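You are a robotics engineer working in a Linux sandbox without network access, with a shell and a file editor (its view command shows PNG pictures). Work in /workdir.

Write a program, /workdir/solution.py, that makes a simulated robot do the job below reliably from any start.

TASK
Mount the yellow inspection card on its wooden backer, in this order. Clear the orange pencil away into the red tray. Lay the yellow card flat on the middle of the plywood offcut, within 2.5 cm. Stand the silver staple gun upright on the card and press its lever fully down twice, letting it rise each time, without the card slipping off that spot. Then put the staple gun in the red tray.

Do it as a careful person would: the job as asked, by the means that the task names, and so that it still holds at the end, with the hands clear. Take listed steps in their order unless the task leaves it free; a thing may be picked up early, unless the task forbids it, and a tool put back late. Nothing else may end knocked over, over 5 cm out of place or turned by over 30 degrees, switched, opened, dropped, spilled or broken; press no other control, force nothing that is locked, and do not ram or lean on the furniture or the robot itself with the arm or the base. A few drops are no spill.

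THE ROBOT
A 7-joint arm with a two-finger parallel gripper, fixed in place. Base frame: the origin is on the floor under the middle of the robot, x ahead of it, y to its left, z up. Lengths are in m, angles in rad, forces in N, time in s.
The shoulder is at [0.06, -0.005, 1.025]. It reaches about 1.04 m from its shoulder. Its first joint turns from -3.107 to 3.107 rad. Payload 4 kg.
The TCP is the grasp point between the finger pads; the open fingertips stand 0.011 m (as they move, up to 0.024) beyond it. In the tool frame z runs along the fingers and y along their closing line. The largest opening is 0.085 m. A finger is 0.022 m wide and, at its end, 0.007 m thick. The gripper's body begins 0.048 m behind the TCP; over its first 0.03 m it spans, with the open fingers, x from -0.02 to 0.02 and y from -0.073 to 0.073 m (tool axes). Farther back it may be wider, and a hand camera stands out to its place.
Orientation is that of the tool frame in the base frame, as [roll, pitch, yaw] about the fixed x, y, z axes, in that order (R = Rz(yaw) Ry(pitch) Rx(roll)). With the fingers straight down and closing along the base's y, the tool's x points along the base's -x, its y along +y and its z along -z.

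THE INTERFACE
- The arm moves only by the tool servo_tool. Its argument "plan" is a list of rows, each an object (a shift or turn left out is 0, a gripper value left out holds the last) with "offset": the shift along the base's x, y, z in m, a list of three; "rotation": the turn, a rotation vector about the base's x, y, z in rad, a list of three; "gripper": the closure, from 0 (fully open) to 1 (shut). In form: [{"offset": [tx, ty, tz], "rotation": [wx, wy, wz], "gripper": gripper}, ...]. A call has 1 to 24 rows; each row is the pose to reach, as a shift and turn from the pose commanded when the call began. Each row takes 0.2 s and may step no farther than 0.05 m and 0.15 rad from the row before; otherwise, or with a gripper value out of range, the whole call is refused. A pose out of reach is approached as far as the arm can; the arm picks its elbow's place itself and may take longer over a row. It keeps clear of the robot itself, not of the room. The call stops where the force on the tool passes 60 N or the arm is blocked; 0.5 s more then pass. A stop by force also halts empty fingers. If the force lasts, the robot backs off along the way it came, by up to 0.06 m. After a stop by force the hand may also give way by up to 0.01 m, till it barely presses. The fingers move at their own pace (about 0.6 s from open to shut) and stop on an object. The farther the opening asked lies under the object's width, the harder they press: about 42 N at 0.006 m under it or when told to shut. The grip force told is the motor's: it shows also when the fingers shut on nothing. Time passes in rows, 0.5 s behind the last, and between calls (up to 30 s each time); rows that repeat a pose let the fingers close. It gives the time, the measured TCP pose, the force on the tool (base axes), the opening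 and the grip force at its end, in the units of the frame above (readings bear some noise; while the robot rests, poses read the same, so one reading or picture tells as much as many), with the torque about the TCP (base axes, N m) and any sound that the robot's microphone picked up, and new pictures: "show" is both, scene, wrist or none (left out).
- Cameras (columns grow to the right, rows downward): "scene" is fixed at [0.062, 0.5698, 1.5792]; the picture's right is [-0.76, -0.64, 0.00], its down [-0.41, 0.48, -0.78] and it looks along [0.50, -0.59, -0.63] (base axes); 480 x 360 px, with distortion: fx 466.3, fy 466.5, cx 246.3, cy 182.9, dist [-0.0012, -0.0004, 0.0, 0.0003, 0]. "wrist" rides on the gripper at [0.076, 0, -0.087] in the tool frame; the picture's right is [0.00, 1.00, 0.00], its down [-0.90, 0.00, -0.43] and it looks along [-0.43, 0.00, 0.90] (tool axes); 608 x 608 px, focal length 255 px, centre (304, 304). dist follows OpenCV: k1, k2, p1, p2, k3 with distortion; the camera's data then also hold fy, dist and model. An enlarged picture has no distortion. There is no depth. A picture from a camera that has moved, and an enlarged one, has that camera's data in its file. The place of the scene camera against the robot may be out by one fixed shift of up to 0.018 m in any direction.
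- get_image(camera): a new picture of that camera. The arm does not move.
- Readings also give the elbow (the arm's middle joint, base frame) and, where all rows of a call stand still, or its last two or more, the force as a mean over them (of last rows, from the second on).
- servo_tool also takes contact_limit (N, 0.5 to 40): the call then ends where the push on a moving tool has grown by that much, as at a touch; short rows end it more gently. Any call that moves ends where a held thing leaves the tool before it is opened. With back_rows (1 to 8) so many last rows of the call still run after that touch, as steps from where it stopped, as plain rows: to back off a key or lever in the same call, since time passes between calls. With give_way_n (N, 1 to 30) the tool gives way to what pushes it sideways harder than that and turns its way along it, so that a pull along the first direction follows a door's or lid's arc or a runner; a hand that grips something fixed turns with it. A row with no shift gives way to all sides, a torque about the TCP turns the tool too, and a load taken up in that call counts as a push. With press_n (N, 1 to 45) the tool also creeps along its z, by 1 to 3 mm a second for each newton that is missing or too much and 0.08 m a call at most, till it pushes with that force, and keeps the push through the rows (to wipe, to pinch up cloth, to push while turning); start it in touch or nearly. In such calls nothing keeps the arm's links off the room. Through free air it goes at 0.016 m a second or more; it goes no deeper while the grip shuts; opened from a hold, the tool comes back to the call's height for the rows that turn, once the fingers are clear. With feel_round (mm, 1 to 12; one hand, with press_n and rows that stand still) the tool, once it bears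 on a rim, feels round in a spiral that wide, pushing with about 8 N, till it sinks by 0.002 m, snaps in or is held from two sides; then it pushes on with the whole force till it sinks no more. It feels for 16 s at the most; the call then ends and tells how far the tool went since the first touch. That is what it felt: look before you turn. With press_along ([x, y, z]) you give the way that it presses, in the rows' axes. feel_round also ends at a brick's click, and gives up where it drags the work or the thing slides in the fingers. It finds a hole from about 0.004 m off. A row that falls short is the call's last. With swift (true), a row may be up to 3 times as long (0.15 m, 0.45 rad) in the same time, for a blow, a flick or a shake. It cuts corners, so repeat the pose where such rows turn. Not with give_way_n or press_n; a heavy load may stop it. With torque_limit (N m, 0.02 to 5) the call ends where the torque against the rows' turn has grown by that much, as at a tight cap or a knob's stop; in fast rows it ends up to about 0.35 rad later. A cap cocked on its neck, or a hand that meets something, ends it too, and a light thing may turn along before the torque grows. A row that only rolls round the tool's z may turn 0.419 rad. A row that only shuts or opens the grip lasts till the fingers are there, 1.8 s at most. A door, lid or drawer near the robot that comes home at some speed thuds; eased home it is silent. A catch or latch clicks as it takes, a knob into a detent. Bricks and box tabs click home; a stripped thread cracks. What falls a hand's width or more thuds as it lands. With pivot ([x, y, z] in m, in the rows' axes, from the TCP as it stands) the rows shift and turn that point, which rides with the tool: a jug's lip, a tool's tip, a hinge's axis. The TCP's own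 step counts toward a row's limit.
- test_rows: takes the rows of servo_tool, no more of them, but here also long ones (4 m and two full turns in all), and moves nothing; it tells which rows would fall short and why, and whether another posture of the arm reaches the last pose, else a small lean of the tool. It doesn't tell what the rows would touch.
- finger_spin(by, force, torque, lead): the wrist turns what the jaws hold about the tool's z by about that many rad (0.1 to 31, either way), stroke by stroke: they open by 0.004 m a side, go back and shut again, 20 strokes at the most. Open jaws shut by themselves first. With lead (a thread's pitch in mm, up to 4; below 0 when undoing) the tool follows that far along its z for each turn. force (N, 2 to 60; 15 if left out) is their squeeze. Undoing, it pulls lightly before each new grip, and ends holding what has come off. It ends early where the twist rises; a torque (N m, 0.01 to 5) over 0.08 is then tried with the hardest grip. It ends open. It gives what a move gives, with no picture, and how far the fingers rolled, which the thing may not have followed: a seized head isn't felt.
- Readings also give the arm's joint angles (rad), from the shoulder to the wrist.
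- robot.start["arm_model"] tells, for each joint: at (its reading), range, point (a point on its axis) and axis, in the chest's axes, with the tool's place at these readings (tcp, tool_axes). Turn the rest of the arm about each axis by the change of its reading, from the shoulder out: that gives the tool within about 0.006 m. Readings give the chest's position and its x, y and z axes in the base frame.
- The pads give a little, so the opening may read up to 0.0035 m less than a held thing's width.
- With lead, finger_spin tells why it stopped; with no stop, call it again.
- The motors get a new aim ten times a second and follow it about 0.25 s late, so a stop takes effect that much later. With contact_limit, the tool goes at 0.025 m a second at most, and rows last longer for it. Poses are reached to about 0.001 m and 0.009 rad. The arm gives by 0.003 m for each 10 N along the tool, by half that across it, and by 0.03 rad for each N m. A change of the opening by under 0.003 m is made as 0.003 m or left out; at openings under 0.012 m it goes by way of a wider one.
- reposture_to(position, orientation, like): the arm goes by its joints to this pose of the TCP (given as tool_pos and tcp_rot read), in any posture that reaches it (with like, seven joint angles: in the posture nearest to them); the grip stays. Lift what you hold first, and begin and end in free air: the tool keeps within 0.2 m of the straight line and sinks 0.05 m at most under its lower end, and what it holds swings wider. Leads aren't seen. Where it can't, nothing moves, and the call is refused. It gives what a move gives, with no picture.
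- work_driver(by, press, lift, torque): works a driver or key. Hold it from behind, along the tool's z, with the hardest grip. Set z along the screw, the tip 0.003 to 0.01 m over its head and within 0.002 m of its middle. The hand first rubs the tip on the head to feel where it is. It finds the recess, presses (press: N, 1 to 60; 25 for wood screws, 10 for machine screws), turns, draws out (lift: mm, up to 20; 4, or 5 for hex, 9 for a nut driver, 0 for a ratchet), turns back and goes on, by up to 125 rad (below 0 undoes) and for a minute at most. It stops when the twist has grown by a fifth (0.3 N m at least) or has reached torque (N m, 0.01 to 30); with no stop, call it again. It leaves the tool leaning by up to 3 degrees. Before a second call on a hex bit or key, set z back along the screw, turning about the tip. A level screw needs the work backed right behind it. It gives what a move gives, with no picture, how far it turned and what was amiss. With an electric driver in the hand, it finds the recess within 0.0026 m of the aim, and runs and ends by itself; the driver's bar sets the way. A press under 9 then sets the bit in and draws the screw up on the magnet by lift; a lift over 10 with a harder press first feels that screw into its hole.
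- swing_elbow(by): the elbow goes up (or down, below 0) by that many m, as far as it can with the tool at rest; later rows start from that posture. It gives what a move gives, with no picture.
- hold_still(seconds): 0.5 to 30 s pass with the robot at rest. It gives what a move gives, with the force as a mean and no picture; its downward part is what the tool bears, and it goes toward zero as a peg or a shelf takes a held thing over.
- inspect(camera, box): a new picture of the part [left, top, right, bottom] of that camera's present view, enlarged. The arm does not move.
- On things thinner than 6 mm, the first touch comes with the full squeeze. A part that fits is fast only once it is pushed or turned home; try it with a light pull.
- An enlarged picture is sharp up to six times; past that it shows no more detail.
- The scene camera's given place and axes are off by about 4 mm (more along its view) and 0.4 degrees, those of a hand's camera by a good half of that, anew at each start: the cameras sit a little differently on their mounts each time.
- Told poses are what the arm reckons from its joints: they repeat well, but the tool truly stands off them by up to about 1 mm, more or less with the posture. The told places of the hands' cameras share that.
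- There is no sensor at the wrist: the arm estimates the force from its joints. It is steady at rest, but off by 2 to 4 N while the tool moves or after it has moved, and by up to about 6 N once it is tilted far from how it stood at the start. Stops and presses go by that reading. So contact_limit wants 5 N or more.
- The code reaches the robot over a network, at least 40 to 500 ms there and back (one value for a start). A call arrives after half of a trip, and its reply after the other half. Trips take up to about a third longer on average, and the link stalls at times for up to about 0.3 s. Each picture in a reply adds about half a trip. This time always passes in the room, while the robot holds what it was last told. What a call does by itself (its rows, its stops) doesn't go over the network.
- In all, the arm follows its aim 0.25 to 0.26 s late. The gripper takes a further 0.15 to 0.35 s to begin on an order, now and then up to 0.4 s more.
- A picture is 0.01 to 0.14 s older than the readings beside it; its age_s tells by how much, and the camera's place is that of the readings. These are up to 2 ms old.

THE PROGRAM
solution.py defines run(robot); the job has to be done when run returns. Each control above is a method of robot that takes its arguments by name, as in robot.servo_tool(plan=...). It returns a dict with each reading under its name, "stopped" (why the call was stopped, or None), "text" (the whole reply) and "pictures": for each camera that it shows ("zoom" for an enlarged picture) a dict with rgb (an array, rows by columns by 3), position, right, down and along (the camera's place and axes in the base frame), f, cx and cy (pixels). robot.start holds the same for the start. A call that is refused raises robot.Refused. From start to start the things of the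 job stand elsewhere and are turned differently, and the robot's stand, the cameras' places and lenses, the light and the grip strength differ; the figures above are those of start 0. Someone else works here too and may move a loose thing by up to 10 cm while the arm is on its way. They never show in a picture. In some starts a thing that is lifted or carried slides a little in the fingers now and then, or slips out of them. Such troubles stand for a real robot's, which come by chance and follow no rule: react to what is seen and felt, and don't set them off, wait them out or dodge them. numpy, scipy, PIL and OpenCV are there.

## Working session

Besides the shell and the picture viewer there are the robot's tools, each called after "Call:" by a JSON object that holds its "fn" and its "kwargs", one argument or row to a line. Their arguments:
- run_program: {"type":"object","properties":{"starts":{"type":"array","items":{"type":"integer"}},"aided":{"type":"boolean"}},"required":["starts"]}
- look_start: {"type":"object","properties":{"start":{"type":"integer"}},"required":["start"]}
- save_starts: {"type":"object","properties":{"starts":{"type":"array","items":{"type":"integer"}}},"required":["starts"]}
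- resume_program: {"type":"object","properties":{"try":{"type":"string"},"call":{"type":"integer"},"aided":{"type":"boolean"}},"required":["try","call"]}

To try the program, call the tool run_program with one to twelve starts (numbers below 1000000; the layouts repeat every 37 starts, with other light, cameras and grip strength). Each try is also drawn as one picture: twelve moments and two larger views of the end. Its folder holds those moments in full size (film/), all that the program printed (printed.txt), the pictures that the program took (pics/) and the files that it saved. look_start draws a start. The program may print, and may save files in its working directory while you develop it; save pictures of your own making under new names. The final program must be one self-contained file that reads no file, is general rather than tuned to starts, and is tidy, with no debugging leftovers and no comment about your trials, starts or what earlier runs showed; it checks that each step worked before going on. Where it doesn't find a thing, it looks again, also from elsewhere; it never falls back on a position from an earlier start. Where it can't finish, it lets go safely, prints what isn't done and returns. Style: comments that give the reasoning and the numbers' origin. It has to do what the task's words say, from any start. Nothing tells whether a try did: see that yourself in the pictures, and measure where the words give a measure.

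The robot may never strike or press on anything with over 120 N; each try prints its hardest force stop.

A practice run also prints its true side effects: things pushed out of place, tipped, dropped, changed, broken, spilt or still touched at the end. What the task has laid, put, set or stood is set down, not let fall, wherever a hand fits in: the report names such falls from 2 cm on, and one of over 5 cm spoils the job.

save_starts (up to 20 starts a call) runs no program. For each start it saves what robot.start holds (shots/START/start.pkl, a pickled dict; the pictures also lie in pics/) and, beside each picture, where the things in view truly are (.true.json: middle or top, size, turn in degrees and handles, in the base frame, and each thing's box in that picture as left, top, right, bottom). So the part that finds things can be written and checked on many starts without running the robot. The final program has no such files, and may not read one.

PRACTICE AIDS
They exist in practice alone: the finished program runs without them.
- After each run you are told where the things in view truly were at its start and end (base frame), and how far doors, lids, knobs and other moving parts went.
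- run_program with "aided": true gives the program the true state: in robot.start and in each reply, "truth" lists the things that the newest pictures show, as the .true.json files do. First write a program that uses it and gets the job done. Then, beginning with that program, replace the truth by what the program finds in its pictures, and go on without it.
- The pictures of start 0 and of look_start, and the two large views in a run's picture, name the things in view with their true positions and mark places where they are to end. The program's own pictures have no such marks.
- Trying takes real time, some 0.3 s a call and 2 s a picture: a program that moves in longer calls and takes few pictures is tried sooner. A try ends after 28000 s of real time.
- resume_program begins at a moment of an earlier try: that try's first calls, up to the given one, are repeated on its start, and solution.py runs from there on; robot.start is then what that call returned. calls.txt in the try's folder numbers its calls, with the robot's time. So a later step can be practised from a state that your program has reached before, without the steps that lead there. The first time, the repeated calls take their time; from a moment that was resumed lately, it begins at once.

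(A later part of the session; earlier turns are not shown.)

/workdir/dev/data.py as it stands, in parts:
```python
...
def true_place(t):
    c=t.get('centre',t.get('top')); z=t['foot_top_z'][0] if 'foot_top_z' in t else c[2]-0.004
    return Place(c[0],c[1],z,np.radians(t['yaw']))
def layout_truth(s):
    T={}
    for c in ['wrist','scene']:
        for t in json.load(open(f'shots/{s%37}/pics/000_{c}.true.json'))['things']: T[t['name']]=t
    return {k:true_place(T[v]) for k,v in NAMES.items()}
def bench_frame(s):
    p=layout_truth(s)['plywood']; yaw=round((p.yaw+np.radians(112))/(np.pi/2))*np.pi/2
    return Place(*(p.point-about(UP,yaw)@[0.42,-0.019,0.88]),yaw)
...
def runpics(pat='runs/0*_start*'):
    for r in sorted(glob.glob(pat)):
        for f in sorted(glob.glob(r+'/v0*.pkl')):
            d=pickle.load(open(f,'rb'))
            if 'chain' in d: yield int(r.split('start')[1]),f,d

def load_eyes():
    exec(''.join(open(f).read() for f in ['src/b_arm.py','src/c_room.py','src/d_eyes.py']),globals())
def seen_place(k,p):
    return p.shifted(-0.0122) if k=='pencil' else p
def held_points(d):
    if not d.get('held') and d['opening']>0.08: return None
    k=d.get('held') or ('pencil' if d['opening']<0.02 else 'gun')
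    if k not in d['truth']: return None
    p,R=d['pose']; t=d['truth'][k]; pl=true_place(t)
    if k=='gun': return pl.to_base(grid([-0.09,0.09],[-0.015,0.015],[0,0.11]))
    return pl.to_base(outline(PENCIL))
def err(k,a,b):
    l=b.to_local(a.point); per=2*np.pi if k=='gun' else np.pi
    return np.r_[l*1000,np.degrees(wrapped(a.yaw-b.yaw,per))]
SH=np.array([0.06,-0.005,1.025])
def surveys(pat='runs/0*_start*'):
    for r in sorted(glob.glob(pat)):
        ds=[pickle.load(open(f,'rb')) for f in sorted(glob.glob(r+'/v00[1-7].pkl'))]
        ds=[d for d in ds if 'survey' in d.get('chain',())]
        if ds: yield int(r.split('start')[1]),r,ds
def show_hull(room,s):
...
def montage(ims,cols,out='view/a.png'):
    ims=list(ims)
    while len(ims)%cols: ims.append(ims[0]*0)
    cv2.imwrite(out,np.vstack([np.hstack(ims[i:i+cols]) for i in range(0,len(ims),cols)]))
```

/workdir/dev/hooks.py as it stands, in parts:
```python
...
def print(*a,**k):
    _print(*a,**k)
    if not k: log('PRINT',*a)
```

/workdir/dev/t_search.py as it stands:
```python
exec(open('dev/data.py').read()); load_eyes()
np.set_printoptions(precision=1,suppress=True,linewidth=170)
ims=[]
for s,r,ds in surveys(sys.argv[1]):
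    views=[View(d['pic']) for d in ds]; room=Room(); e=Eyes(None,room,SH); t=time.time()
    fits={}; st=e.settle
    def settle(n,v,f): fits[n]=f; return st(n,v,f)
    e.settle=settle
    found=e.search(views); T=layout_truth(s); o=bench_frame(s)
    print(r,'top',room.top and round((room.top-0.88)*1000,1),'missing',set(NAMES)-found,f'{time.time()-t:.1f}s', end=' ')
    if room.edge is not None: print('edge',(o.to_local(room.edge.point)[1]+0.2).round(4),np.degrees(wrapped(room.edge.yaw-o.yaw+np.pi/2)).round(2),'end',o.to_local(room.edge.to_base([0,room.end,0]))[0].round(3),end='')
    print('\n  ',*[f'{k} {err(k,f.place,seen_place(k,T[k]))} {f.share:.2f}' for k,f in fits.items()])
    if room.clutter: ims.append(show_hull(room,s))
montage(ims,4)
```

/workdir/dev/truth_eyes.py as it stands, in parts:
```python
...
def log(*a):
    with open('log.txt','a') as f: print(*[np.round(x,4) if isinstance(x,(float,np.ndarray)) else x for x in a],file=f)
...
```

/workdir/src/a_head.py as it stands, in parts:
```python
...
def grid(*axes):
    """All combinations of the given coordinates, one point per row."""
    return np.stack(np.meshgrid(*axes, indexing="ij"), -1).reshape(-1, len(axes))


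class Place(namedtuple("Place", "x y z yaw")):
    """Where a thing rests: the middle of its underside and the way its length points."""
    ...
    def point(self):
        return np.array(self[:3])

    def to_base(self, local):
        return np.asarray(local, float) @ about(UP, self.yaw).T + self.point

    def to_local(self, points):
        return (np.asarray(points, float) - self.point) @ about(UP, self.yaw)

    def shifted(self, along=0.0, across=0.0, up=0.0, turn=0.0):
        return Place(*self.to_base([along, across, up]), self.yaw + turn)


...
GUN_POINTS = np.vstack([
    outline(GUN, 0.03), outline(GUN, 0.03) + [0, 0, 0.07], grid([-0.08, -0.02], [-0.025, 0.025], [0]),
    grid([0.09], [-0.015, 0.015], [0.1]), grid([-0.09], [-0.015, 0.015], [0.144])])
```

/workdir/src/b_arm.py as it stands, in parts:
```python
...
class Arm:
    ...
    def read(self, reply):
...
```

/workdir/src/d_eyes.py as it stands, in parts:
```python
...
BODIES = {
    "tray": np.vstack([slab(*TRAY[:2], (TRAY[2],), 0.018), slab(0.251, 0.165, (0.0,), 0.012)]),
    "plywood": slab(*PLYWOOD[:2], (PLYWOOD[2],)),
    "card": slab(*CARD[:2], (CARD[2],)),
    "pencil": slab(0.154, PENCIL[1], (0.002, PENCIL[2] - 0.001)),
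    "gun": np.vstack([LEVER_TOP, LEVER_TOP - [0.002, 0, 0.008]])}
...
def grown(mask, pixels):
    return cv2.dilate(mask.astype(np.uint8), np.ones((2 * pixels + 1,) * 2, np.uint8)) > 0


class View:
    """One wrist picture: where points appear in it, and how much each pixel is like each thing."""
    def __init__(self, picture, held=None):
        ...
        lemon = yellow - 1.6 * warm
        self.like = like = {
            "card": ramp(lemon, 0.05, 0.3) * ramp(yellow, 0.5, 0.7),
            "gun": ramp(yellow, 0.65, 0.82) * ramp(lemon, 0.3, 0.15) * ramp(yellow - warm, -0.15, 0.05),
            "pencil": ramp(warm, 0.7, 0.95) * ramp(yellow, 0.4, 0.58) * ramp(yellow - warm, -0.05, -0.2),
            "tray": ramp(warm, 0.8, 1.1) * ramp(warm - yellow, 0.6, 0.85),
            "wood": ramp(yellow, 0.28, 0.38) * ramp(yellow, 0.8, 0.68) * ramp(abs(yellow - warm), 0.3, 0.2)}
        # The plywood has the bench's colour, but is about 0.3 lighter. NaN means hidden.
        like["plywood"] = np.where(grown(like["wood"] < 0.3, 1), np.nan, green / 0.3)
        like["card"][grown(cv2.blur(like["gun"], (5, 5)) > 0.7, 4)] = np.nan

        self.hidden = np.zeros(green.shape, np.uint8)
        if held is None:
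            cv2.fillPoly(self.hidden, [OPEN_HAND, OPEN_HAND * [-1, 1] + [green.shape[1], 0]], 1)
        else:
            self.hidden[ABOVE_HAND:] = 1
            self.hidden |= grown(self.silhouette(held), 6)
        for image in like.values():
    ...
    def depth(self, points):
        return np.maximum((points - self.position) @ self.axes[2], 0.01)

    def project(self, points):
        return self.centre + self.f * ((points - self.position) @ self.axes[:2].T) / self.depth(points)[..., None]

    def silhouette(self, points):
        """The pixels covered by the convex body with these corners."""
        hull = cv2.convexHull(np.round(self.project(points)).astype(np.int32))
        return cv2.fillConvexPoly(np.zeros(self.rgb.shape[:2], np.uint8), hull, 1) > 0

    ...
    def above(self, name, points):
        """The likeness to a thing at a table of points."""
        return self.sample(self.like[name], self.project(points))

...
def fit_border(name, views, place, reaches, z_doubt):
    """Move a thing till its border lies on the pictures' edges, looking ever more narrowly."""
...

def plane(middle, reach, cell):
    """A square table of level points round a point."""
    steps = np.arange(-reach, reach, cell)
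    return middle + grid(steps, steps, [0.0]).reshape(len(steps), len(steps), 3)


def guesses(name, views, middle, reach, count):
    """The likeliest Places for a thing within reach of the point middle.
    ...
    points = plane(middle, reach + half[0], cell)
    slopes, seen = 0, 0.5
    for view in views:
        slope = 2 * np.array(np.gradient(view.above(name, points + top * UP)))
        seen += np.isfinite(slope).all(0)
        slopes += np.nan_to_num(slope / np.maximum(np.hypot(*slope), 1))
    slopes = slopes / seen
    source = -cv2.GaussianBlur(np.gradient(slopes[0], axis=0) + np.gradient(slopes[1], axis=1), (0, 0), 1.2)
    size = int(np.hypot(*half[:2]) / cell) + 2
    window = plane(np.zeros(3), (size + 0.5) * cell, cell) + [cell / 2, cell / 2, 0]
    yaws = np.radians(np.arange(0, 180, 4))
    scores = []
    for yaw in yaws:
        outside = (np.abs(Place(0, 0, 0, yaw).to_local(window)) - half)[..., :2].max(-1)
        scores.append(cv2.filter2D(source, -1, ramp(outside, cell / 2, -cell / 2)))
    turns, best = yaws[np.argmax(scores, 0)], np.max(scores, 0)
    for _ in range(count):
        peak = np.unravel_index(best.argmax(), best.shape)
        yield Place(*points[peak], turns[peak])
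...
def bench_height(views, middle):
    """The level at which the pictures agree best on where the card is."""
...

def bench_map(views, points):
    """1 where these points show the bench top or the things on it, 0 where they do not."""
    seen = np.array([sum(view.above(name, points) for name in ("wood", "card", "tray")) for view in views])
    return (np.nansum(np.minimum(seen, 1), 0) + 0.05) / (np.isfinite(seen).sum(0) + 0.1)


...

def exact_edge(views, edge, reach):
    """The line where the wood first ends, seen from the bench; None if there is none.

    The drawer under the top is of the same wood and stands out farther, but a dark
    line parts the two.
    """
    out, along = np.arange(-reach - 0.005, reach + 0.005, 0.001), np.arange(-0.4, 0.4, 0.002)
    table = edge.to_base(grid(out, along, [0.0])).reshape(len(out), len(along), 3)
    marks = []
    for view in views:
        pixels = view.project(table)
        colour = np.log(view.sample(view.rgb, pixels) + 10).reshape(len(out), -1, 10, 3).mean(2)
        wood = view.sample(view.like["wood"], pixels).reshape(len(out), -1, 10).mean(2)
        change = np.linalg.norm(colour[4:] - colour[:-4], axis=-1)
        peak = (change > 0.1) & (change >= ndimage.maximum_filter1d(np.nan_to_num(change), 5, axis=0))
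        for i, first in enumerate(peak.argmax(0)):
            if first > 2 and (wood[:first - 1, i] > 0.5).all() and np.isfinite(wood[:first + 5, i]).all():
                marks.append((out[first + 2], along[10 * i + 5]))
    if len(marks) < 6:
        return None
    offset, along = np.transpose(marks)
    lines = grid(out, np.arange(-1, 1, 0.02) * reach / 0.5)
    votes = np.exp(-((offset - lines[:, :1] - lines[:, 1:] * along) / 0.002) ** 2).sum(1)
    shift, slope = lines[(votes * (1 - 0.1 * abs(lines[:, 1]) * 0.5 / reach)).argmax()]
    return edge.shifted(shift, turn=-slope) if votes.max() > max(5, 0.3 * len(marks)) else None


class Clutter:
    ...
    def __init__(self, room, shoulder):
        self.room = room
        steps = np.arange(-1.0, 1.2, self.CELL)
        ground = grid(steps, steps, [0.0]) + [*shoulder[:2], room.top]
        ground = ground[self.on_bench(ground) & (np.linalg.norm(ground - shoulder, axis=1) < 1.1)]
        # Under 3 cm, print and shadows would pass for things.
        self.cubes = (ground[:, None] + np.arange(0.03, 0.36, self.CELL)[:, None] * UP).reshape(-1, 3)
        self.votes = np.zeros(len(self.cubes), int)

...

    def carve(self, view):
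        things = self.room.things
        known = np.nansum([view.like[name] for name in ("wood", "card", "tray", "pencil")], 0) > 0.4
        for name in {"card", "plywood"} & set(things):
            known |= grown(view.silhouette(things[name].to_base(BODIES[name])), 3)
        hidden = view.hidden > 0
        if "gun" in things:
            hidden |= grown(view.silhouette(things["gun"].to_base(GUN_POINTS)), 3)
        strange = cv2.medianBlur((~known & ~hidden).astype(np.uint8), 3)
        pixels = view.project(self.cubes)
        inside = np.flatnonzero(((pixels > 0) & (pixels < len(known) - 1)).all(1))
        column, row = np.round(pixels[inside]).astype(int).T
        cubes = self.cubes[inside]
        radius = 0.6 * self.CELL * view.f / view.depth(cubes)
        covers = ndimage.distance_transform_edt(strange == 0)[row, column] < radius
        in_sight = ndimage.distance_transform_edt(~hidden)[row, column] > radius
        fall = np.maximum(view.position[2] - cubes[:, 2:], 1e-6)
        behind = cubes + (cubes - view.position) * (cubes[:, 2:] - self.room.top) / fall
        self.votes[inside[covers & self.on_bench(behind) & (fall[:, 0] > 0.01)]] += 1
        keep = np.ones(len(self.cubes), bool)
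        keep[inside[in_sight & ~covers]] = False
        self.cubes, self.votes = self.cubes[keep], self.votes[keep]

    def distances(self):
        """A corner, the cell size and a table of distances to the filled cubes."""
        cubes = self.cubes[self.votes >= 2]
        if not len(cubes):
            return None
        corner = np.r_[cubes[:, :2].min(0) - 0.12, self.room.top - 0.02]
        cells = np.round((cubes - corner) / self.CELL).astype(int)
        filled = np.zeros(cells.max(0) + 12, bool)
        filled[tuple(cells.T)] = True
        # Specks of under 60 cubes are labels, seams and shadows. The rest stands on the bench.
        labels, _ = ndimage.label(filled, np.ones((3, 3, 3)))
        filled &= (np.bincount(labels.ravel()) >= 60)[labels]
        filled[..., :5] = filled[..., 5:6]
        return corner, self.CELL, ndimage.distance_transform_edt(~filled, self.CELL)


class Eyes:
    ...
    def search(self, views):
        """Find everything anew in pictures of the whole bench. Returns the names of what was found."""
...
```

View /workdir/view/a.png

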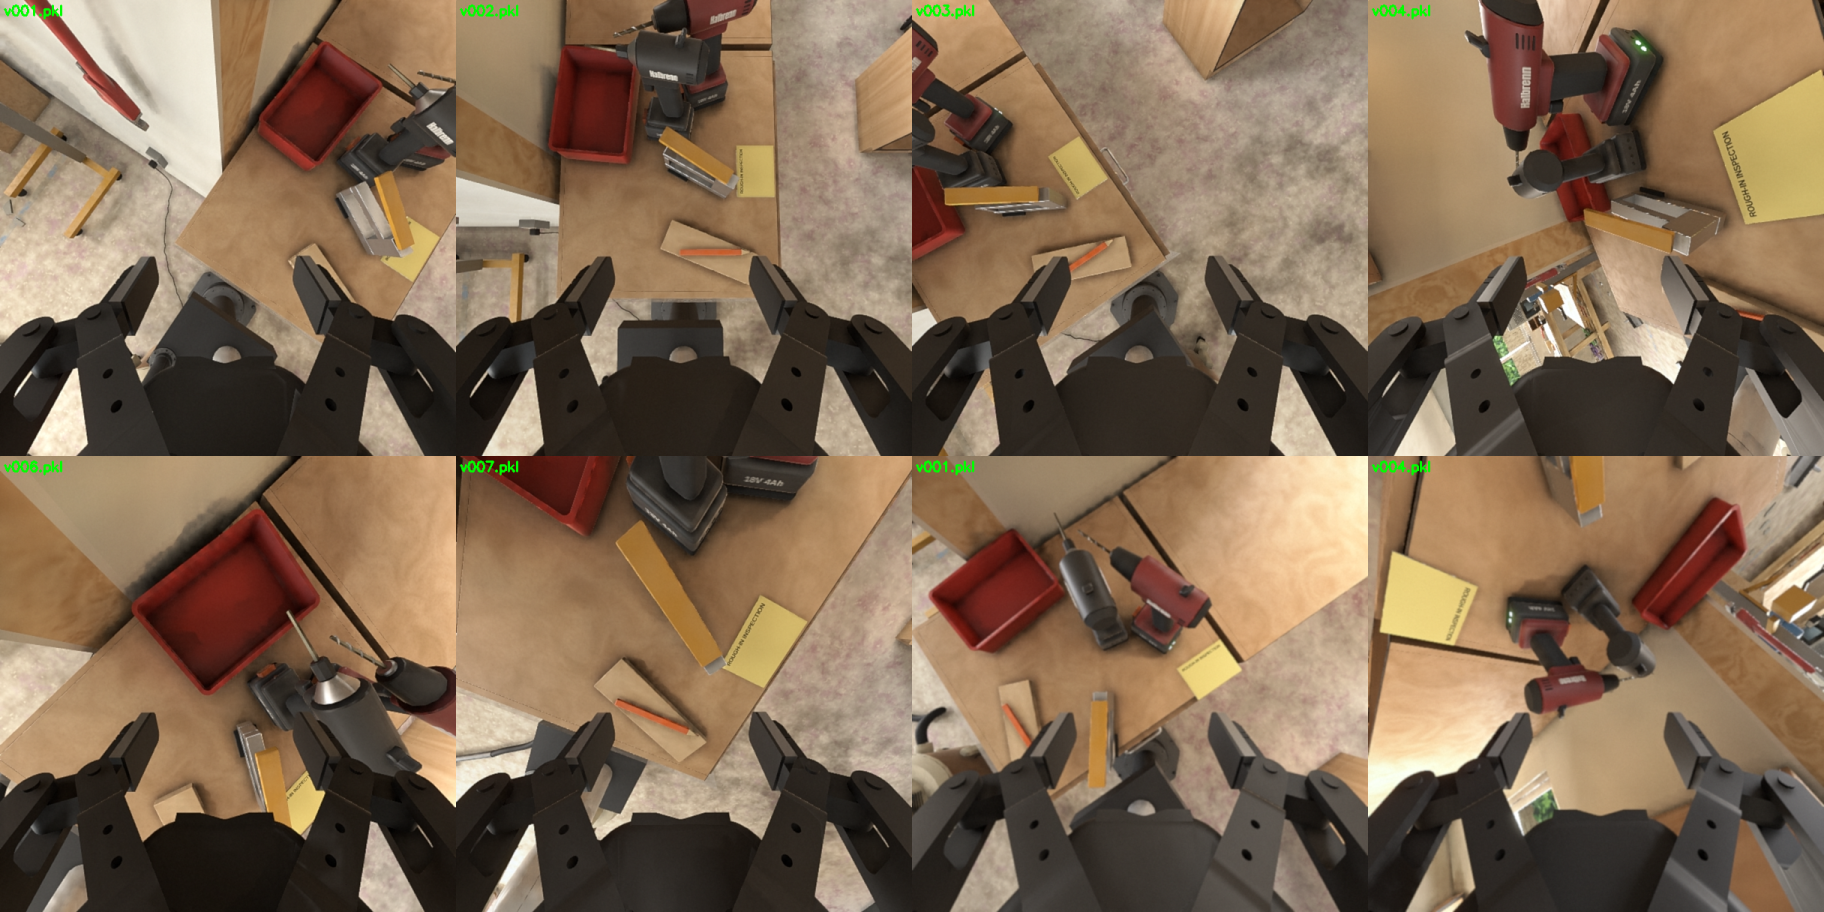

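```bash
cd /workdir && python3 - <<'EOF'
s=open('src/d_eyes.py').read()
s=s.replace('''        like["card"][grown''','''        like["warm"] = np.clip(warm + yellow, 0.2, 0.9)
        # Tools are grey or dark red and darker than the bench; their bits are thin lines.
        bench = np.percentile(green[like["wood"] > 0.5], 50) if like["wood"].max() > 0.5 else 0.0
        lines = np.abs(rgb - cv2.medianBlur(picture["rgb"], 11)).max(-1) > 0.13 * (rgb.max(-1) + 40)
        self.strange = lines | ((yellow < 0.25) & (green < bench - 0.1) & (like["tray"] < 0.3))
        like["card"][grown''')
s=s.replace("np.nan, green / 0.3)","np.nan, green / 0.2)")
i=s.index("def bench_map("); j=s.index("def exact_edge(")
s=s[:i]+'''def warmth(views, points):
    """How warm the colour is at a table of points: the floor is greyer than the bench."""
    seen = np.array([view.above("warm", points) for view in views])
    return np.ma.masked_invalid(seen).mean(0)


def rough_edge(views, card, shoulder):
    """The longest edge of the bench within 0.25 m of the card, and its end by the robot."""
    best = -np.inf, None
    out, along = np.arange(-0.08, 0.29, 0.01), np.arange(-0.5, 0.5, 0.025)
    for yaw in np.radians(np.arange(0, 360, 2)):
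        table = warmth(views, card._replace(yaw=yaw).to_base(level_table(out, along)))
        drop = (table[:-2] - table[2:]).filled(0).sum(1)
        drop = np.convolve(drop, [1, 2, 1], "same")
        if drop.max() > best[0]:
            best = drop.max(), card._replace(yaw=yaw).shifted(out[1 + drop.argmax()])
    edge = best[1]
    along = np.sign(edge.to_local(shoulder)[1]) * np.arange(0.1, 0.9, 0.01)
    table = warmth(views, edge.to_base(level_table(np.arange(-0.5, -0.02, 0.01), along)))
    drop = (table[:, :-4] - table[:, 4:]).filled(0).sum(0)
    return edge, along[2 + np.convolve(drop, [1, 2, 1], "same").argmax()]


'''+s[j:]
s=s.replace('''def plane(middle, reach, cell):
    """A square table of level points round a point."""
    steps = np.arange(-reach, reach, cell)
    return middle + grid(steps, steps, [0.0]).reshape(len(steps), len(steps), 3)
''','''def level_table(xs, ys):
    return grid(xs, ys, [0.0]).reshape(len(xs), len(ys), 3)


def plane(middle, reach, cell):
    """A square table of level points round a point."""
    steps = cell * np.arange(-(reach // cell), reach // cell + 1)
    return middle + level_table(steps, steps)
''')
s=s.replace('''    size = int(np.hypot(*half[:2]) / cell) + 2
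    window = plane(np.zeros(3), (size + 0.5) * cell, cell) + [cell / 2, cell / 2, 0]
''','''    window = plane(np.zeros(3), np.hypot(*half[:2]) + 2 * cell, cell)
''')
s=s.replace("edge.to_base(grid(out, along, [0.0])).reshape(len(out), len(along), 3)","edge.to_base(level_table(out, along))")
i=s.index("    def carve(self, view):"); j=s.index("    def distances(self):")
s=s[:i]+'''    def carve(self, view):
        things = self.room.things
        hidden = view.hidden > 0
        if "gun" in things:
            hidden |= grown(view.silhouette(things["gun"].to_base(GUN_POINTS)), 3)
        strange = view.strange & ~hidden
        for name in {"card", "pencil"} & set(things):
            strange &= ~grown(view.silhouette(things[name].to_base(BODIES[name])), 4)
        pixels = view.project(self.cubes)
        inside = np.flatnonzero(((pixels > 0) & (pixels < len(hidden) - 1)).all(1))
        column, row = np.round(pixels[inside]).astype(int).T
        cubes = self.cubes[inside]
        radius = 0.7 * self.CELL * view.f / view.depth(cubes)
        covers = ndimage.distance_transform_edt(~strange)[row, column] < radius
        in_sight = ndimage.distance_transform_edt(~hidden)[row, column] > radius
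        self.votes[inside[covers]] += 1
        keep = np.ones(len(self.cubes), bool)
        keep[inside[in_sight & ~covers]] = False
        self.cubes, self.votes = self.cubes[keep], self.votes[keep]

'''+s[j:]
s=s.replace("np.arange(0.03, 0.36, self.CELL)","np.arange(0.03, 0.305, self.CELL)")
open('src/d_eyes.py','w').write(s)
s=open('dev/t_search.py').read()
s=s.replace("found=e.search(views)","found=e.search(views[:3])")
s=s.replace("    if room.clutter: ims.append(show_hull(room,s))","""    if room.clutter:
        ims.append(show_hull(room,s))
        for fs in (r+'/v004.pkl',r+'/v00[67].pkl'):
            for f in glob.glob(fs): e.clutter.carve(View(pickle.load(open(f,'rb'))['pic']))
            room.clutter=e.clutter.distances(); ims.append(show_hull(room,s))""").replace("montage(ims,4)","montage([cv2.resize(i,None,fx=0.85,fy=0.85,interpolation=cv2.INTER_AREA) for i in ims],6)")
open('dev/t_search.py','w').write(s)
EOF
python3 dev/t_search.py 'runs/011*'
```

```text
runs/011_start21 top 2.4 missing set() 4.5s edge 0.0001 -0.07 end 0.295
   tray [ 2.9  1.7 -0.8  0.2] 0.61 plywood [-2.2  2.3 -2.  -0.3] 0.89 card [3.  0.1 2.6 0.1] 0.92 pencil [-1.   3.2  0.5  0.1] 0.91 gun [-0.4  2.4  1.7  0. ] 0.90
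runs/011_start28 top 0.1 missing set() 4.1s edge -0.0005 -0.06 end 0.308
   tray [-0.4 -0.4 -1.6  0.1] 0.82 plywood [ 0.8 -1.  -0.8 -0.5] 0.91 card [-1.9 -0.5  0.1  0.2] 0.89 pencil [ 1.  -1.2 -1.7 -0.1] 0.88 gun [ 0.5 -0.8  1.5  0.1] 0.83
runs/011_start36 top -0.7 missing {'plywood'} 4.0s edge 0.0037 0.21 end 0.297
   tray [ 0.7 -5.   0.6 -0.1] 0.70 plywood [-31.5  93.3  -3.5  -1.1] 0.40 card [ 2.   2.6 -0.7  0.3] 0.87 pencil [-2.9  2.1  2.8  0.5] 0.95 gun [-3.9  0.7 -0.9  0.7] 0.87
runs/011_start38 top -1.0 missing set() 4.9s edge 0.0014 0.21 end 0.313
   tray [-2.5 -3.7 -3.9 -0.3] 0.80 plywood [-2.6  1.2 -4.7 -0.2] 0.88 card [ 3.3  1.5 -0.2 -0. ] 0.89 pencil [-1.6  2.3 -2.6  0.4] 0.90 gun [ 1.9 -2.1 -2.1 -0.2] 0.91
runs/011_start51 top 1.1 missing set() 4.1s edge -0.0038 -0.14 end 0.3
   tray [0.3 2.4 3.1 0.1] 0.81 plywood [ 1.5  1.4 -1.  -0.5] 0.90 card [ 1.3 -3.8  1.1 -0.2] 0.88 pencil [ 2.5  1.3 -0.9  0.1] 0.95 gun [-1.7 -2.   2.   0.1] 0.87
runs/011_start66 top 5.9 missing set() 4.1s 
   tray [-3.7  1.5  7.1  0.6] 0.79 plywood [-1.3  0.3  4.3 -0.1] 0.91 card [1.5 2.4 6.  0. ] 0.94 pencil [-0.7  0.6  4.7  0.5] 0.89 gun [-1.3  0.3  6.2  0.3] 0.93
runs/011_start67 top None missing {'tray', 'gun', 'pencil', 'card', 'plywood'} 0.9s 
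  
runs/011_start9 top -0.5 missing set() 3.9s 
   tray [-4.4 -0.6  0.1  0.1] 0.70 plywood [-177.1  587.2  -13.2   21.6] 0.53 card [-4.6  2.8 -0.3  0.2] 0.83 pencil [-0.5 -2.7 -0.9  0.4] 0.94 gun [-31.1  -3.6   9.2   0.1] 0.66
```

View /workdir/view/a.png

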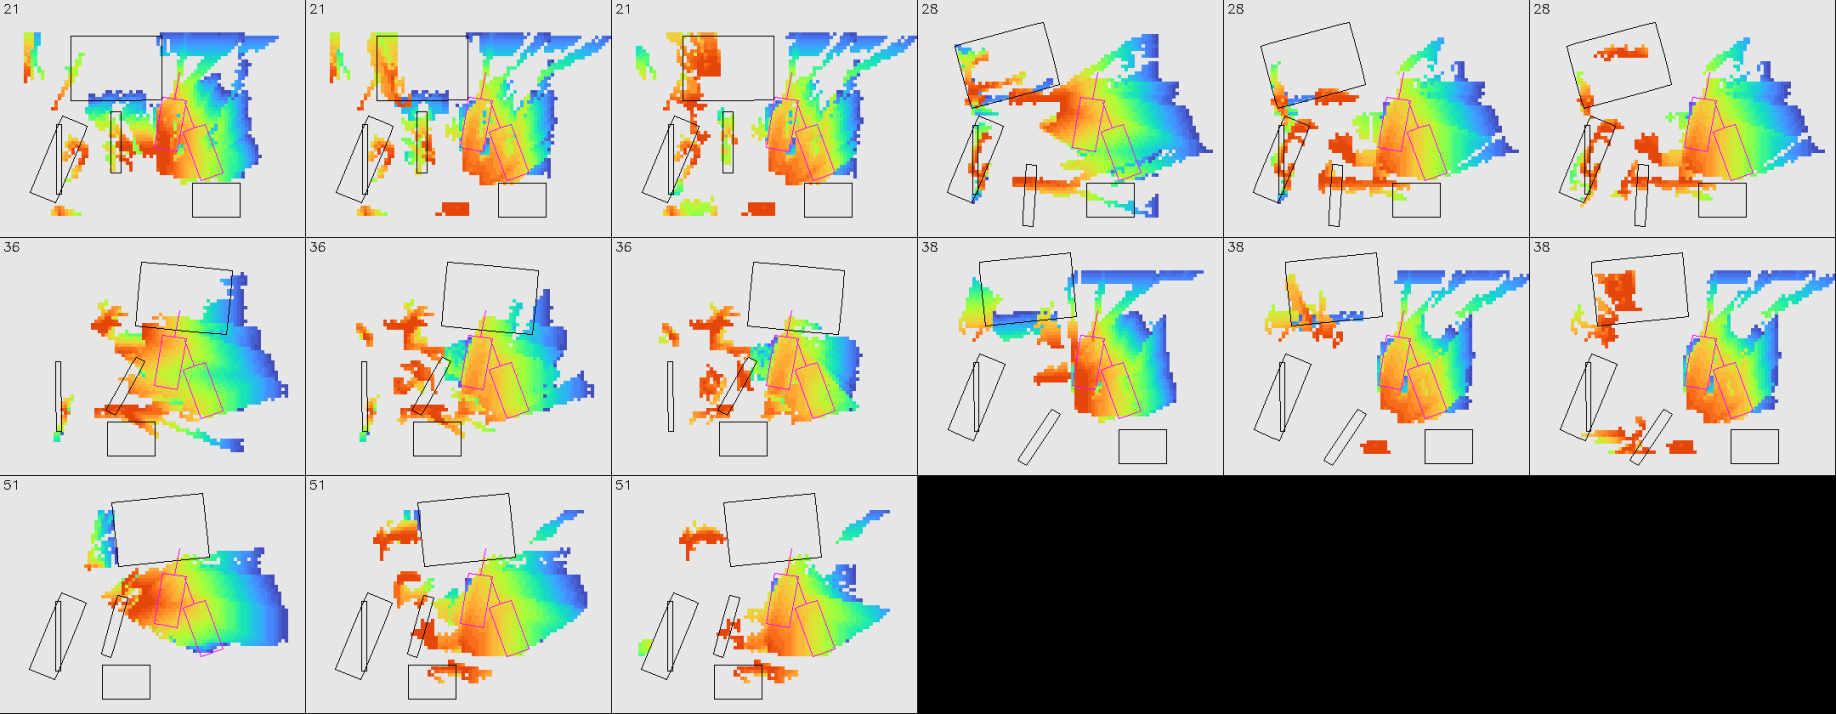

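```bash
cd /workdir && cat > /tmp/t.py <<'EOF'
exec(open('dev/data.py').read()); load_eyes()
np.set_printoptions(precision=2,suppress=True,linewidth=170)
ims=[]
for s,k in ((36,'plywood'),(9,'plywood'),(9,'gun'),(67,'card'),(66,'wood')):
    _,r,ds=next(surveys(f'runs/011_start{s}')); views=[View(d['pic']) for d in ds[:3]]; T=layout_truth(s)
    if k!='wood':
        print(s,k,'h',bench_height(views,SH),'true fit',fit_border(k,views,T[k],(0.02,0.012,0.006),0.015)[1:])
        for g in guesses(k,views,np.array([0.56,0,0.88+0.009*(k!='plywood')]),0.75,4): print('   ',err(k,g,T[k]),np.array(fit_border(k,views,g,(0.02,0.012,0.006),0.015)[1:]))
    for v in views[:3]:
        m=v.like[k]; m=(m-np.nanmedian(m))/5+0.5 if k=='plywood' else m
        im=cv2.cvtColor(np.uint8(np.clip(np.nan_to_num(m),0,1)*255),cv2.COLOR_GRAY2BGR); im[np.isnan(m)]=(120,60,0)
        ims.append(cv2.resize(im[:450],None,fx=0.6,fy=0.6,interpolation=cv2.INTER_AREA))
    ims+= [cv2.resize(np.uint8(v.rgb[:450,:,::-1]),None,fx=0.6,fy=0.6,interpolation=cv2.INTER_AREA) for v in views[1:2]]
montage(ims,4)
EOF
python3 /tmp/t.py
```

```text
36 plywood h 0.8850000000000001 true fit (np.float64(0.9073473903288753), np.float64(166.0445724301842), np.float64(0.0012102475268543772))
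    [-30.97  95.34   0.     0.  ] [  0.41 116.88   0.  ]
    [-61.43  95.98   0.     0.  ] [  0.41 118.35   0.  ]
    [-86.68  94.4    0.     0.  ] [  0.4  115.03   0.  ]
    [-5.72 96.91  0.    0.  ] [  0.42 111.12   0.  ]
9 plywood h 0.8750000000000001 true fit (np.float64(0.8936006460282135), np.float64(181.40093114372735), np.float64(0.0011760019813536696))
    [ 4.69 92.49  0.    0.  ] [ 0.33 81.18  0.  ]
    [-124.36  678.85    0.    -68.  ] [ 0.46 66.63  0.  ]
    [-82.18  83.28   0.    68.  ] [ 0.31 82.06  0.  ]
    [-167.06  570.99    0.     24.  ] [ 0.53 71.16  0.01]
9 gun h 0.8750000000000001 true fit (np.float64(0.9153140455182773), np.float64(272.76358556444666), np.float64(0.0010012356564653084))
    [-21.41 -10.94   9.   176.  ] [  0.43 129.95   0.  ]
    [-49.69 -10.45   9.   176.  ] [  0.39 119.18   0.  ]
    [  4.   -14.21   9.   176.  ] [  0.4  122.34   0.  ]
    [-481.24   62.15    9.     44.  ] [ 0.39 41.41  0.01]
67 card h 0.6249999999999999 true fit (np.float64(0.24959246404644903), np.float64(1.9967397123715922), np.float64(0.02518526971112865))
    [-5. 82.  9. 64.] [0.   0.9  0.02]
    [  3.  54.   9. -24.] [0.   0.   0.02]
    [-9.  6.  9.  0.] [0.14 1.   0.03]
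    [-33. -18.   9.  84.] [0.01 1.   0.03]
```

View /workdir/view/a.png

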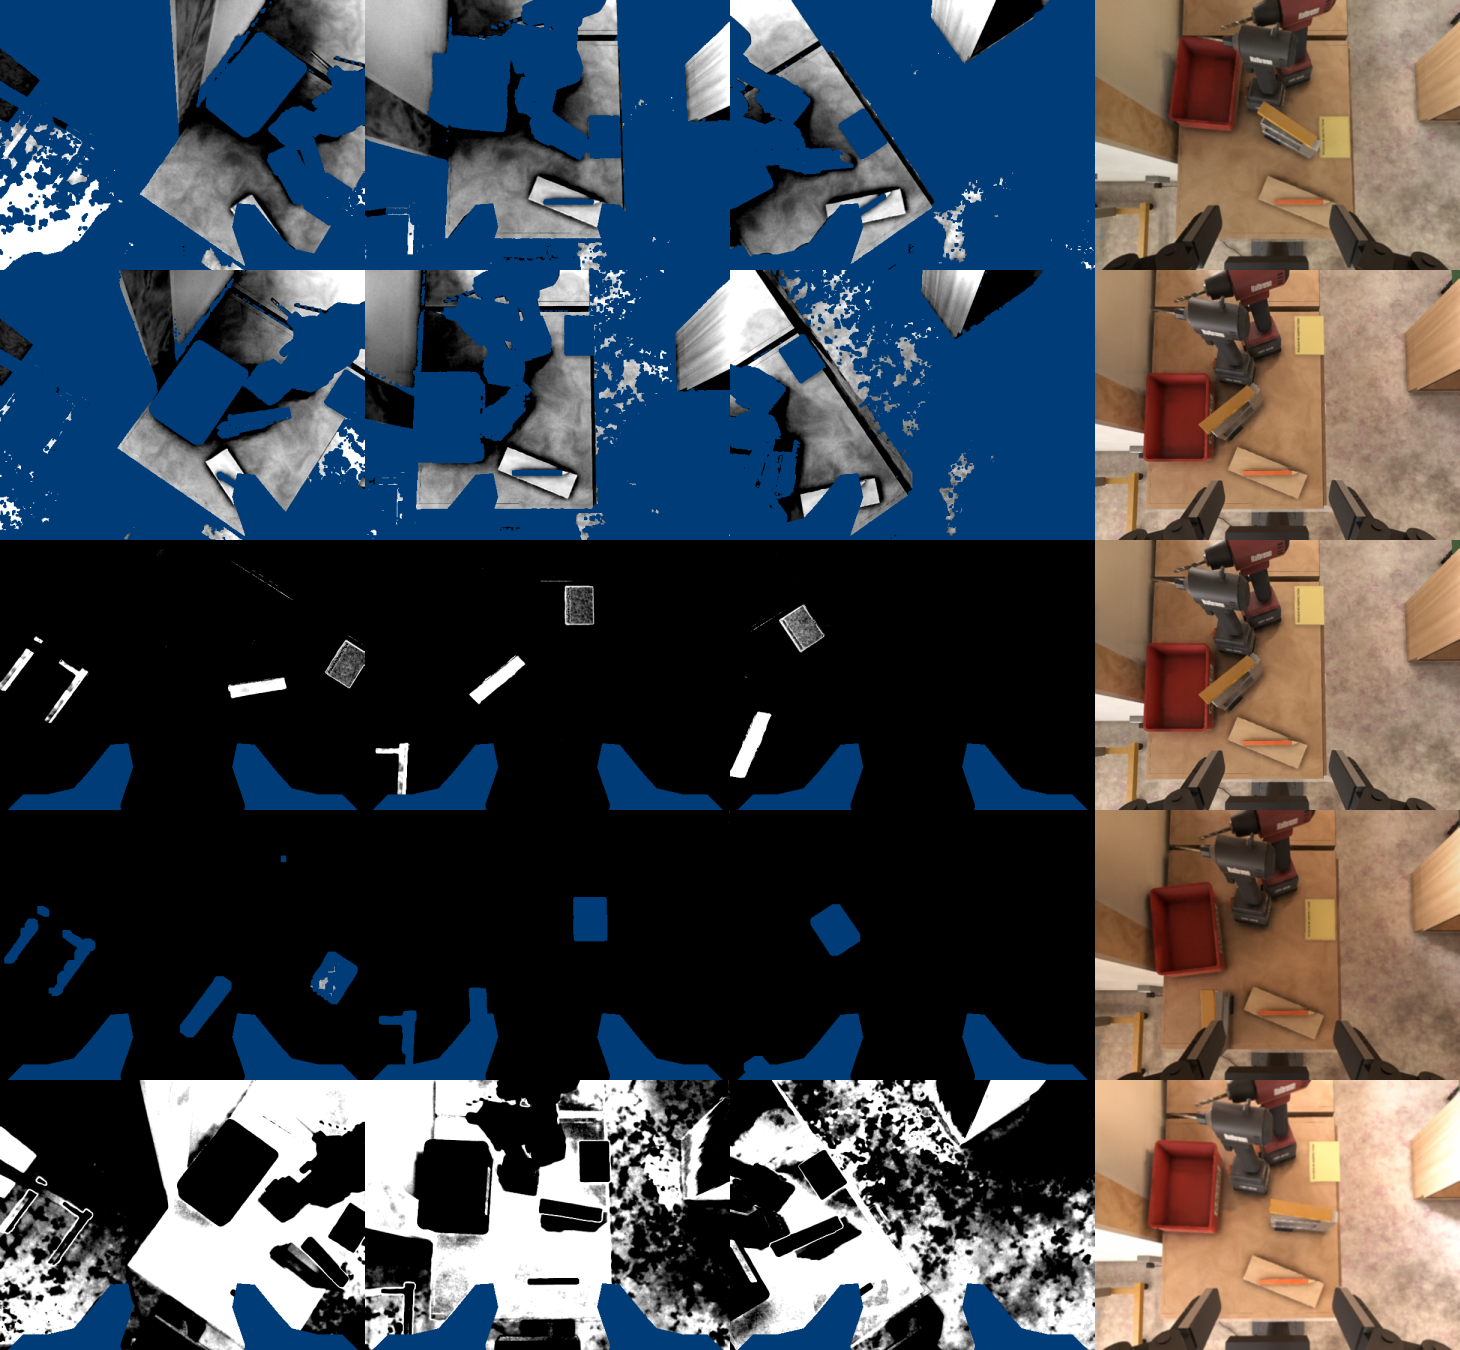

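Call:
{"fn": "save_starts", "kwargs": {
  "starts": [1000,1001,1002,1003,1004,1005,1006,1007,1008,1009,1010,1011,1012,1013,1014,1015,1016,1017,1018,1019]
}}

```text
shots/1000: start.pkl, pics/000_scene.true.json, pics/000_wrist.true.json
shots/1001: start.pkl, pics/000_scene.true.json, pics/000_wrist.true.json
shots/1002: start.pkl, pics/000_scene.true.json, pics/000_wrist.true.json
shots/1003: start.pkl, pics/000_scene.true.json, pics/000_wrist.true.json
shots/1004: start.pkl, pics/000_scene.true.json, pics/000_wrist.true.json
shots/1005: start.pkl, pics/000_scene.true.json, pics/000_wrist.true.json
shots/1006: start.pkl, pics/000_scene.true.json, pics/000_wrist.true.json
shots/1007: start.pkl, pics/000_scene.true.json, pics/000_wrist.true.json
shots/1008: start.pkl, pics/000_scene.true.json, pics/000_wrist.true.json
shots/1009: start.pkl, pics/000_scene.true.json, pics/000_wrist.true.json
shots/1010: start.pkl, pics/000_scene.true.json, pics/000_wrist.true.json
shots/1011: start.pkl, pics/000_scene.true.json, pics/000_wrist.true.json
shots/1012: start.pkl, pics/000_scene.true.json, pics/000_wrist.true.json
shots/1013: start.pkl, pics/000_scene.true.json, pics/000_wrist.true.json
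shots/1014: start.pkl, pics/000_scene.true.json, pics/000_wrist.true.json
shots/1015: start.pkl, pics/000_scene.true.json, pics/000_wrist.true.json
shots/1016: start.pkl, pics/000_scene.true.json, pics/000_wrist.true.json
shots/1017: start.pkl, pics/000_scene.true.json, pics/000_wrist.true.json
shots/1018: start.pkl, pics/000_scene.true.json, pics/000_wrist.true.json
shots/1019: start.pkl, pics/000_scene.true.json, pics/000_wrist.true.json
```

Call:
{"fn": "save_starts", "kwargs": {
  "starts": [1020,1021,1022,1023,1024,1025,1026,1027,1028,1029,1030,1031,1032,1033,1034,1035,1036,1037,1038,1039]
}}

```text
shots/1020: start.pkl, pics/000_scene.true.json, pics/000_wrist.true.json
shots/1021: start.pkl, pics/000_scene.true.json, pics/000_wrist.true.json
shots/1022: start.pkl, pics/000_scene.true.json, pics/000_wrist.true.json
shots/1023: start.pkl, pics/000_scene.true.json, pics/000_wrist.true.json
shots/1024: start.pkl, pics/000_scene.true.json, pics/000_wrist.true.json
shots/1025: start.pkl, pics/000_scene.true.json, pics/000_wrist.true.json
shots/1026: start.pkl, pics/000_scene.true.json, pics/000_wrist.true.json
shots/1027: start.pkl, pics/000_scene.true.json, pics/000_wrist.true.json
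shots/1028: start.pkl, pics/000_scene.true.json, pics/000_wrist.true.json
shots/1029: start.pkl, pics/000_scene.true.json, pics/000_wrist.true.json
shots/1030: start.pkl, pics/000_scene.true.json, pics/000_wrist.true.json
shots/1031: start.pkl, pics/000_scene.true.json, pics/000_wrist.true.json
shots/1032: start.pkl, pics/000_scene.true.json, pics/000_wrist.true.json
shots/1033: start.pkl, pics/000_scene.true.json, pics/000_wrist.true.json
shots/1034: start.pkl, pics/000_scene.true.json, pics/000_wrist.true.json
shots/1035: start.pkl, pics/000_scene.true.json, pics/000_wrist.true.json
shots/1036: start.pkl, pics/000_scene.true.json, pics/000_wrist.true.json
shots/1037: start.pkl, pics/000_scene.true.json, pics/000_wrist.true.json
shots/1038: start.pkl, pics/000_scene.true.json, pics/000_wrist.true.json
shots/1039: start.pkl, pics/000_scene.true.json, pics/000_wrist.true.json
```

Call:
{"fn": "save_starts", "kwargs": {
  "starts": [1040,1041,1042,1043,1044,1045,1046,1047,1048,1049,1050,1051,1052,1053,1054,1055,1056,1057,1058,1059]
}}

```text
shots/1040: start.pkl, pics/000_scene.true.json, pics/000_wrist.true.json
shots/1041: start.pkl, pics/000_scene.true.json, pics/000_wrist.true.json
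shots/1042: start.pkl, pics/000_scene.true.json, pics/000_wrist.true.json
shots/1043: start.pkl, pics/000_scene.true.json, pics/000_wrist.true.json
shots/1044: start.pkl, pics/000_scene.true.json, pics/000_wrist.true.json
shots/1045: start.pkl, pics/000_scene.true.json, pics/000_wrist.true.json
shots/1046: start.pkl, pics/000_scene.true.json, pics/000_wrist.true.json
shots/1047: start.pkl, pics/000_scene.true.json, pics/000_wrist.true.json
shots/1048: start.pkl, pics/000_scene.true.json, pics/000_wrist.true.json
shots/1049: start.pkl, pics/000_scene.true.json, pics/000_wrist.true.json
shots/1050: start.pkl, pics/000_scene.true.json, pics/000_wrist.true.json
shots/1051: start.pkl, pics/000_scene.true.json, pics/000_wrist.true.json
shots/1052: start.pkl, pics/000_scene.true.json, pics/000_wrist.true.json
shots/1053: start.pkl, pics/000_scene.true.json, pics/000_wrist.true.json
shots/1054: start.pkl, pics/000_scene.true.json, pics/000_wrist.true.json
shots/1055: start.pkl, pics/000_scene.true.json, pics/000_wrist.true.json
shots/1056: start.pkl, pics/000_scene.true.json, pics/000_wrist.true.json
shots/1057: start.pkl, pics/000_scene.true.json, pics/000_wrist.true.json
shots/1058: start.pkl, pics/000_scene.true.json, pics/000_wrist.true.json
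shots/1059: start.pkl, pics/000_scene.true.json, pics/000_wrist.true.json
```

```bash
cd /workdir && cat >> dev/data.py <<'EOF'
def allpics():
    """(label, start, picture, true places, held)"""
    for s in list(range(37))+list(range(1000,1060)):
        yield f's{s}',s,pickle.load(open(f'shots/{s}/start.pkl','rb'))['pictures']['wrist'],layout_truth(s),None
    for s,f,d in runpics():
        if f.startswith('runs/00[1-6]') or f.startswith('runs/006'): continue
        T=layout_truth(s); T.update({k:true_place(t) for k,t in d['truth'].items()})
        yield f[5:].replace('start',''),s,d['pic'],T,held_points(d)
EOF
cat > dev/t_col.py <<'EOF'
exec(open('dev/data.py').read()); load_eyes()
import matplotlib; matplotlib.use('Agg'); import matplotlib.pyplot as plt
EOF
python3 dev/t_col.py 2>&1 | tail -1; cat > dev/t_col.py <<'EOF'
exec(open('dev/data.py').read()); load_eyes()
np.set_printoptions(precision=2,suppress=True,linewidth=170)
rows=[]
for lab,s,pic,T,held in allpics():
    if held is not None: continue
    v=View(pic); t=np.log((v.rgb+4)/(320-v.rgb)); a=t[...,0]-t[...,1]; b=t[...,1]-t[...,2]; o=bench_frame(s)
    def sil(P):
        if (((P-v.position)@v.axes[2])<0.02).any(): return np.zeros((608,608),bool)
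        return v.silhouette(P)
    M={k:sil(seen_place(k,T[k]).to_base(BODIES[k])) for k in T}
    G=sil(T['gun'].to_base(GUN_POINTS))|M['gun']
    for x,y,an in ((0.748,0.07,80),(0.852,-0.012,110)): G=G|sil(Place(*o.to_base([x,y,0.88]),o.yaw+np.radians(an)).to_base(grid([-.07,.1],[-.045,.045],[0,.26])))
    free=v.hidden==0; er=lambda m,n=2:~grown(~m,n)
    g=o.to_base(grid(np.arange(.32,.95,.005),np.arange(-.18,.36,.005),[.88])); px=np.int32(v.project(g)); ok=((px>0)&(px<607)).all(1); B=np.zeros((608,608),bool); B[px[ok,1],px[ok,0]]=True
    g=o.to_base(grid(np.arange(.32,.95,.005),np.arange(-.4,-.28,.005),[.88])); px=np.int32(v.project(g)); ok=((px>0)&(px<607)).all(1); F=np.zeros((608,608),bool); F[px[ok,1],px[ok,0]]=True
    anyth=grown(G|M['tray']|M['card']|M['plywood']|M['pencil'],5)
    R={'bench':B&free&~anyth,'floor':F&free&~anyth,'gun':er(M['gun'])&free,'card':er(M['card'],3)&free&~grown(G,4),'pencil':er(M['pencil'])&free&~grown(G,4),'tray':er(M['tray'],3)&free&~grown(G|M['pencil'],4),'plywood':er(M['plywood'],3)&free&~grown(G|M['pencil']|M['card'],4)}
    r={k:np.array([np.median(a[m]),np.median(b[m]),np.median(t[...,1][m])]) for k,m in R.items() if m.sum()>60}
    m=free&(a+b>0.62)&(abs(a-b)<0.25)&(b<0.75); r['est']=np.array([np.median(a[m]),np.median(b[m]),np.median(t[...,1][m])])
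    rows.append((lab,s,r))
pickle.dump(rows,open('/tmp/col.pkl','wb'))
EOF
python3 dev/t_col.py; cat > /tmp/p.py <<'EOF'
import pickle,numpy as np,cv2
np.set_printoptions(precision=2,suppress=True,linewidth=170)
rows=pickle.load(open('/tmp/col.pkl','rb'))
col=dict(bench=(40,80,140),floor=(128,128,128),gun=(255,0,0),card=(0,170,0),pencil=(0,128,255),tray=(0,0,255),plywood=(200,0,200))
ims=[]
for mode in ('abs','bench','est'):
    im=np.full((450,600,3),255,np.uint8)
    for x in np.arange(0,1.7,0.2): cv2.line(im,(int(x*330),0),(int(x*330),450),(225,225,225)); cv2.line(im,(0,449-int(x*330)),(600,449-int(x*330)),(225,225,225))
    for lab,s,r in rows:
        if 'bench' not in r: continue
        ref=0 if mode=='abs' else r[mode][:2]-[.45,.5]
        for k,c in col.items():
            if k in r: p=r[k][:2]-ref; cv2.circle(im,(int(p[0]*330),449-int(p[1]*330)),1,c,-1)
    cv2.putText(im,mode,(5,15),0,.5,(0,0,0)); ims.append(im)
cv2.imwrite('/workdir/view/a.png',np.hstack(ims))
d=np.array([r['est']-r['bench'] for _,_,r in rows if 'bench' in r]); print(np.percentile(d,[0,2,50,98,100],axis=0).T)
EOF
python3 /tmp/p.py
```

```text
ModuleNotFoundError: No module named 'matplotlib'
[[-0.25 -0.2  -0.02  0.01  0.04]
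 [-0.25 -0.19 -0.01  0.03  0.09]
 [-0.38 -0.2   0.06  0.47  0.75]]
```

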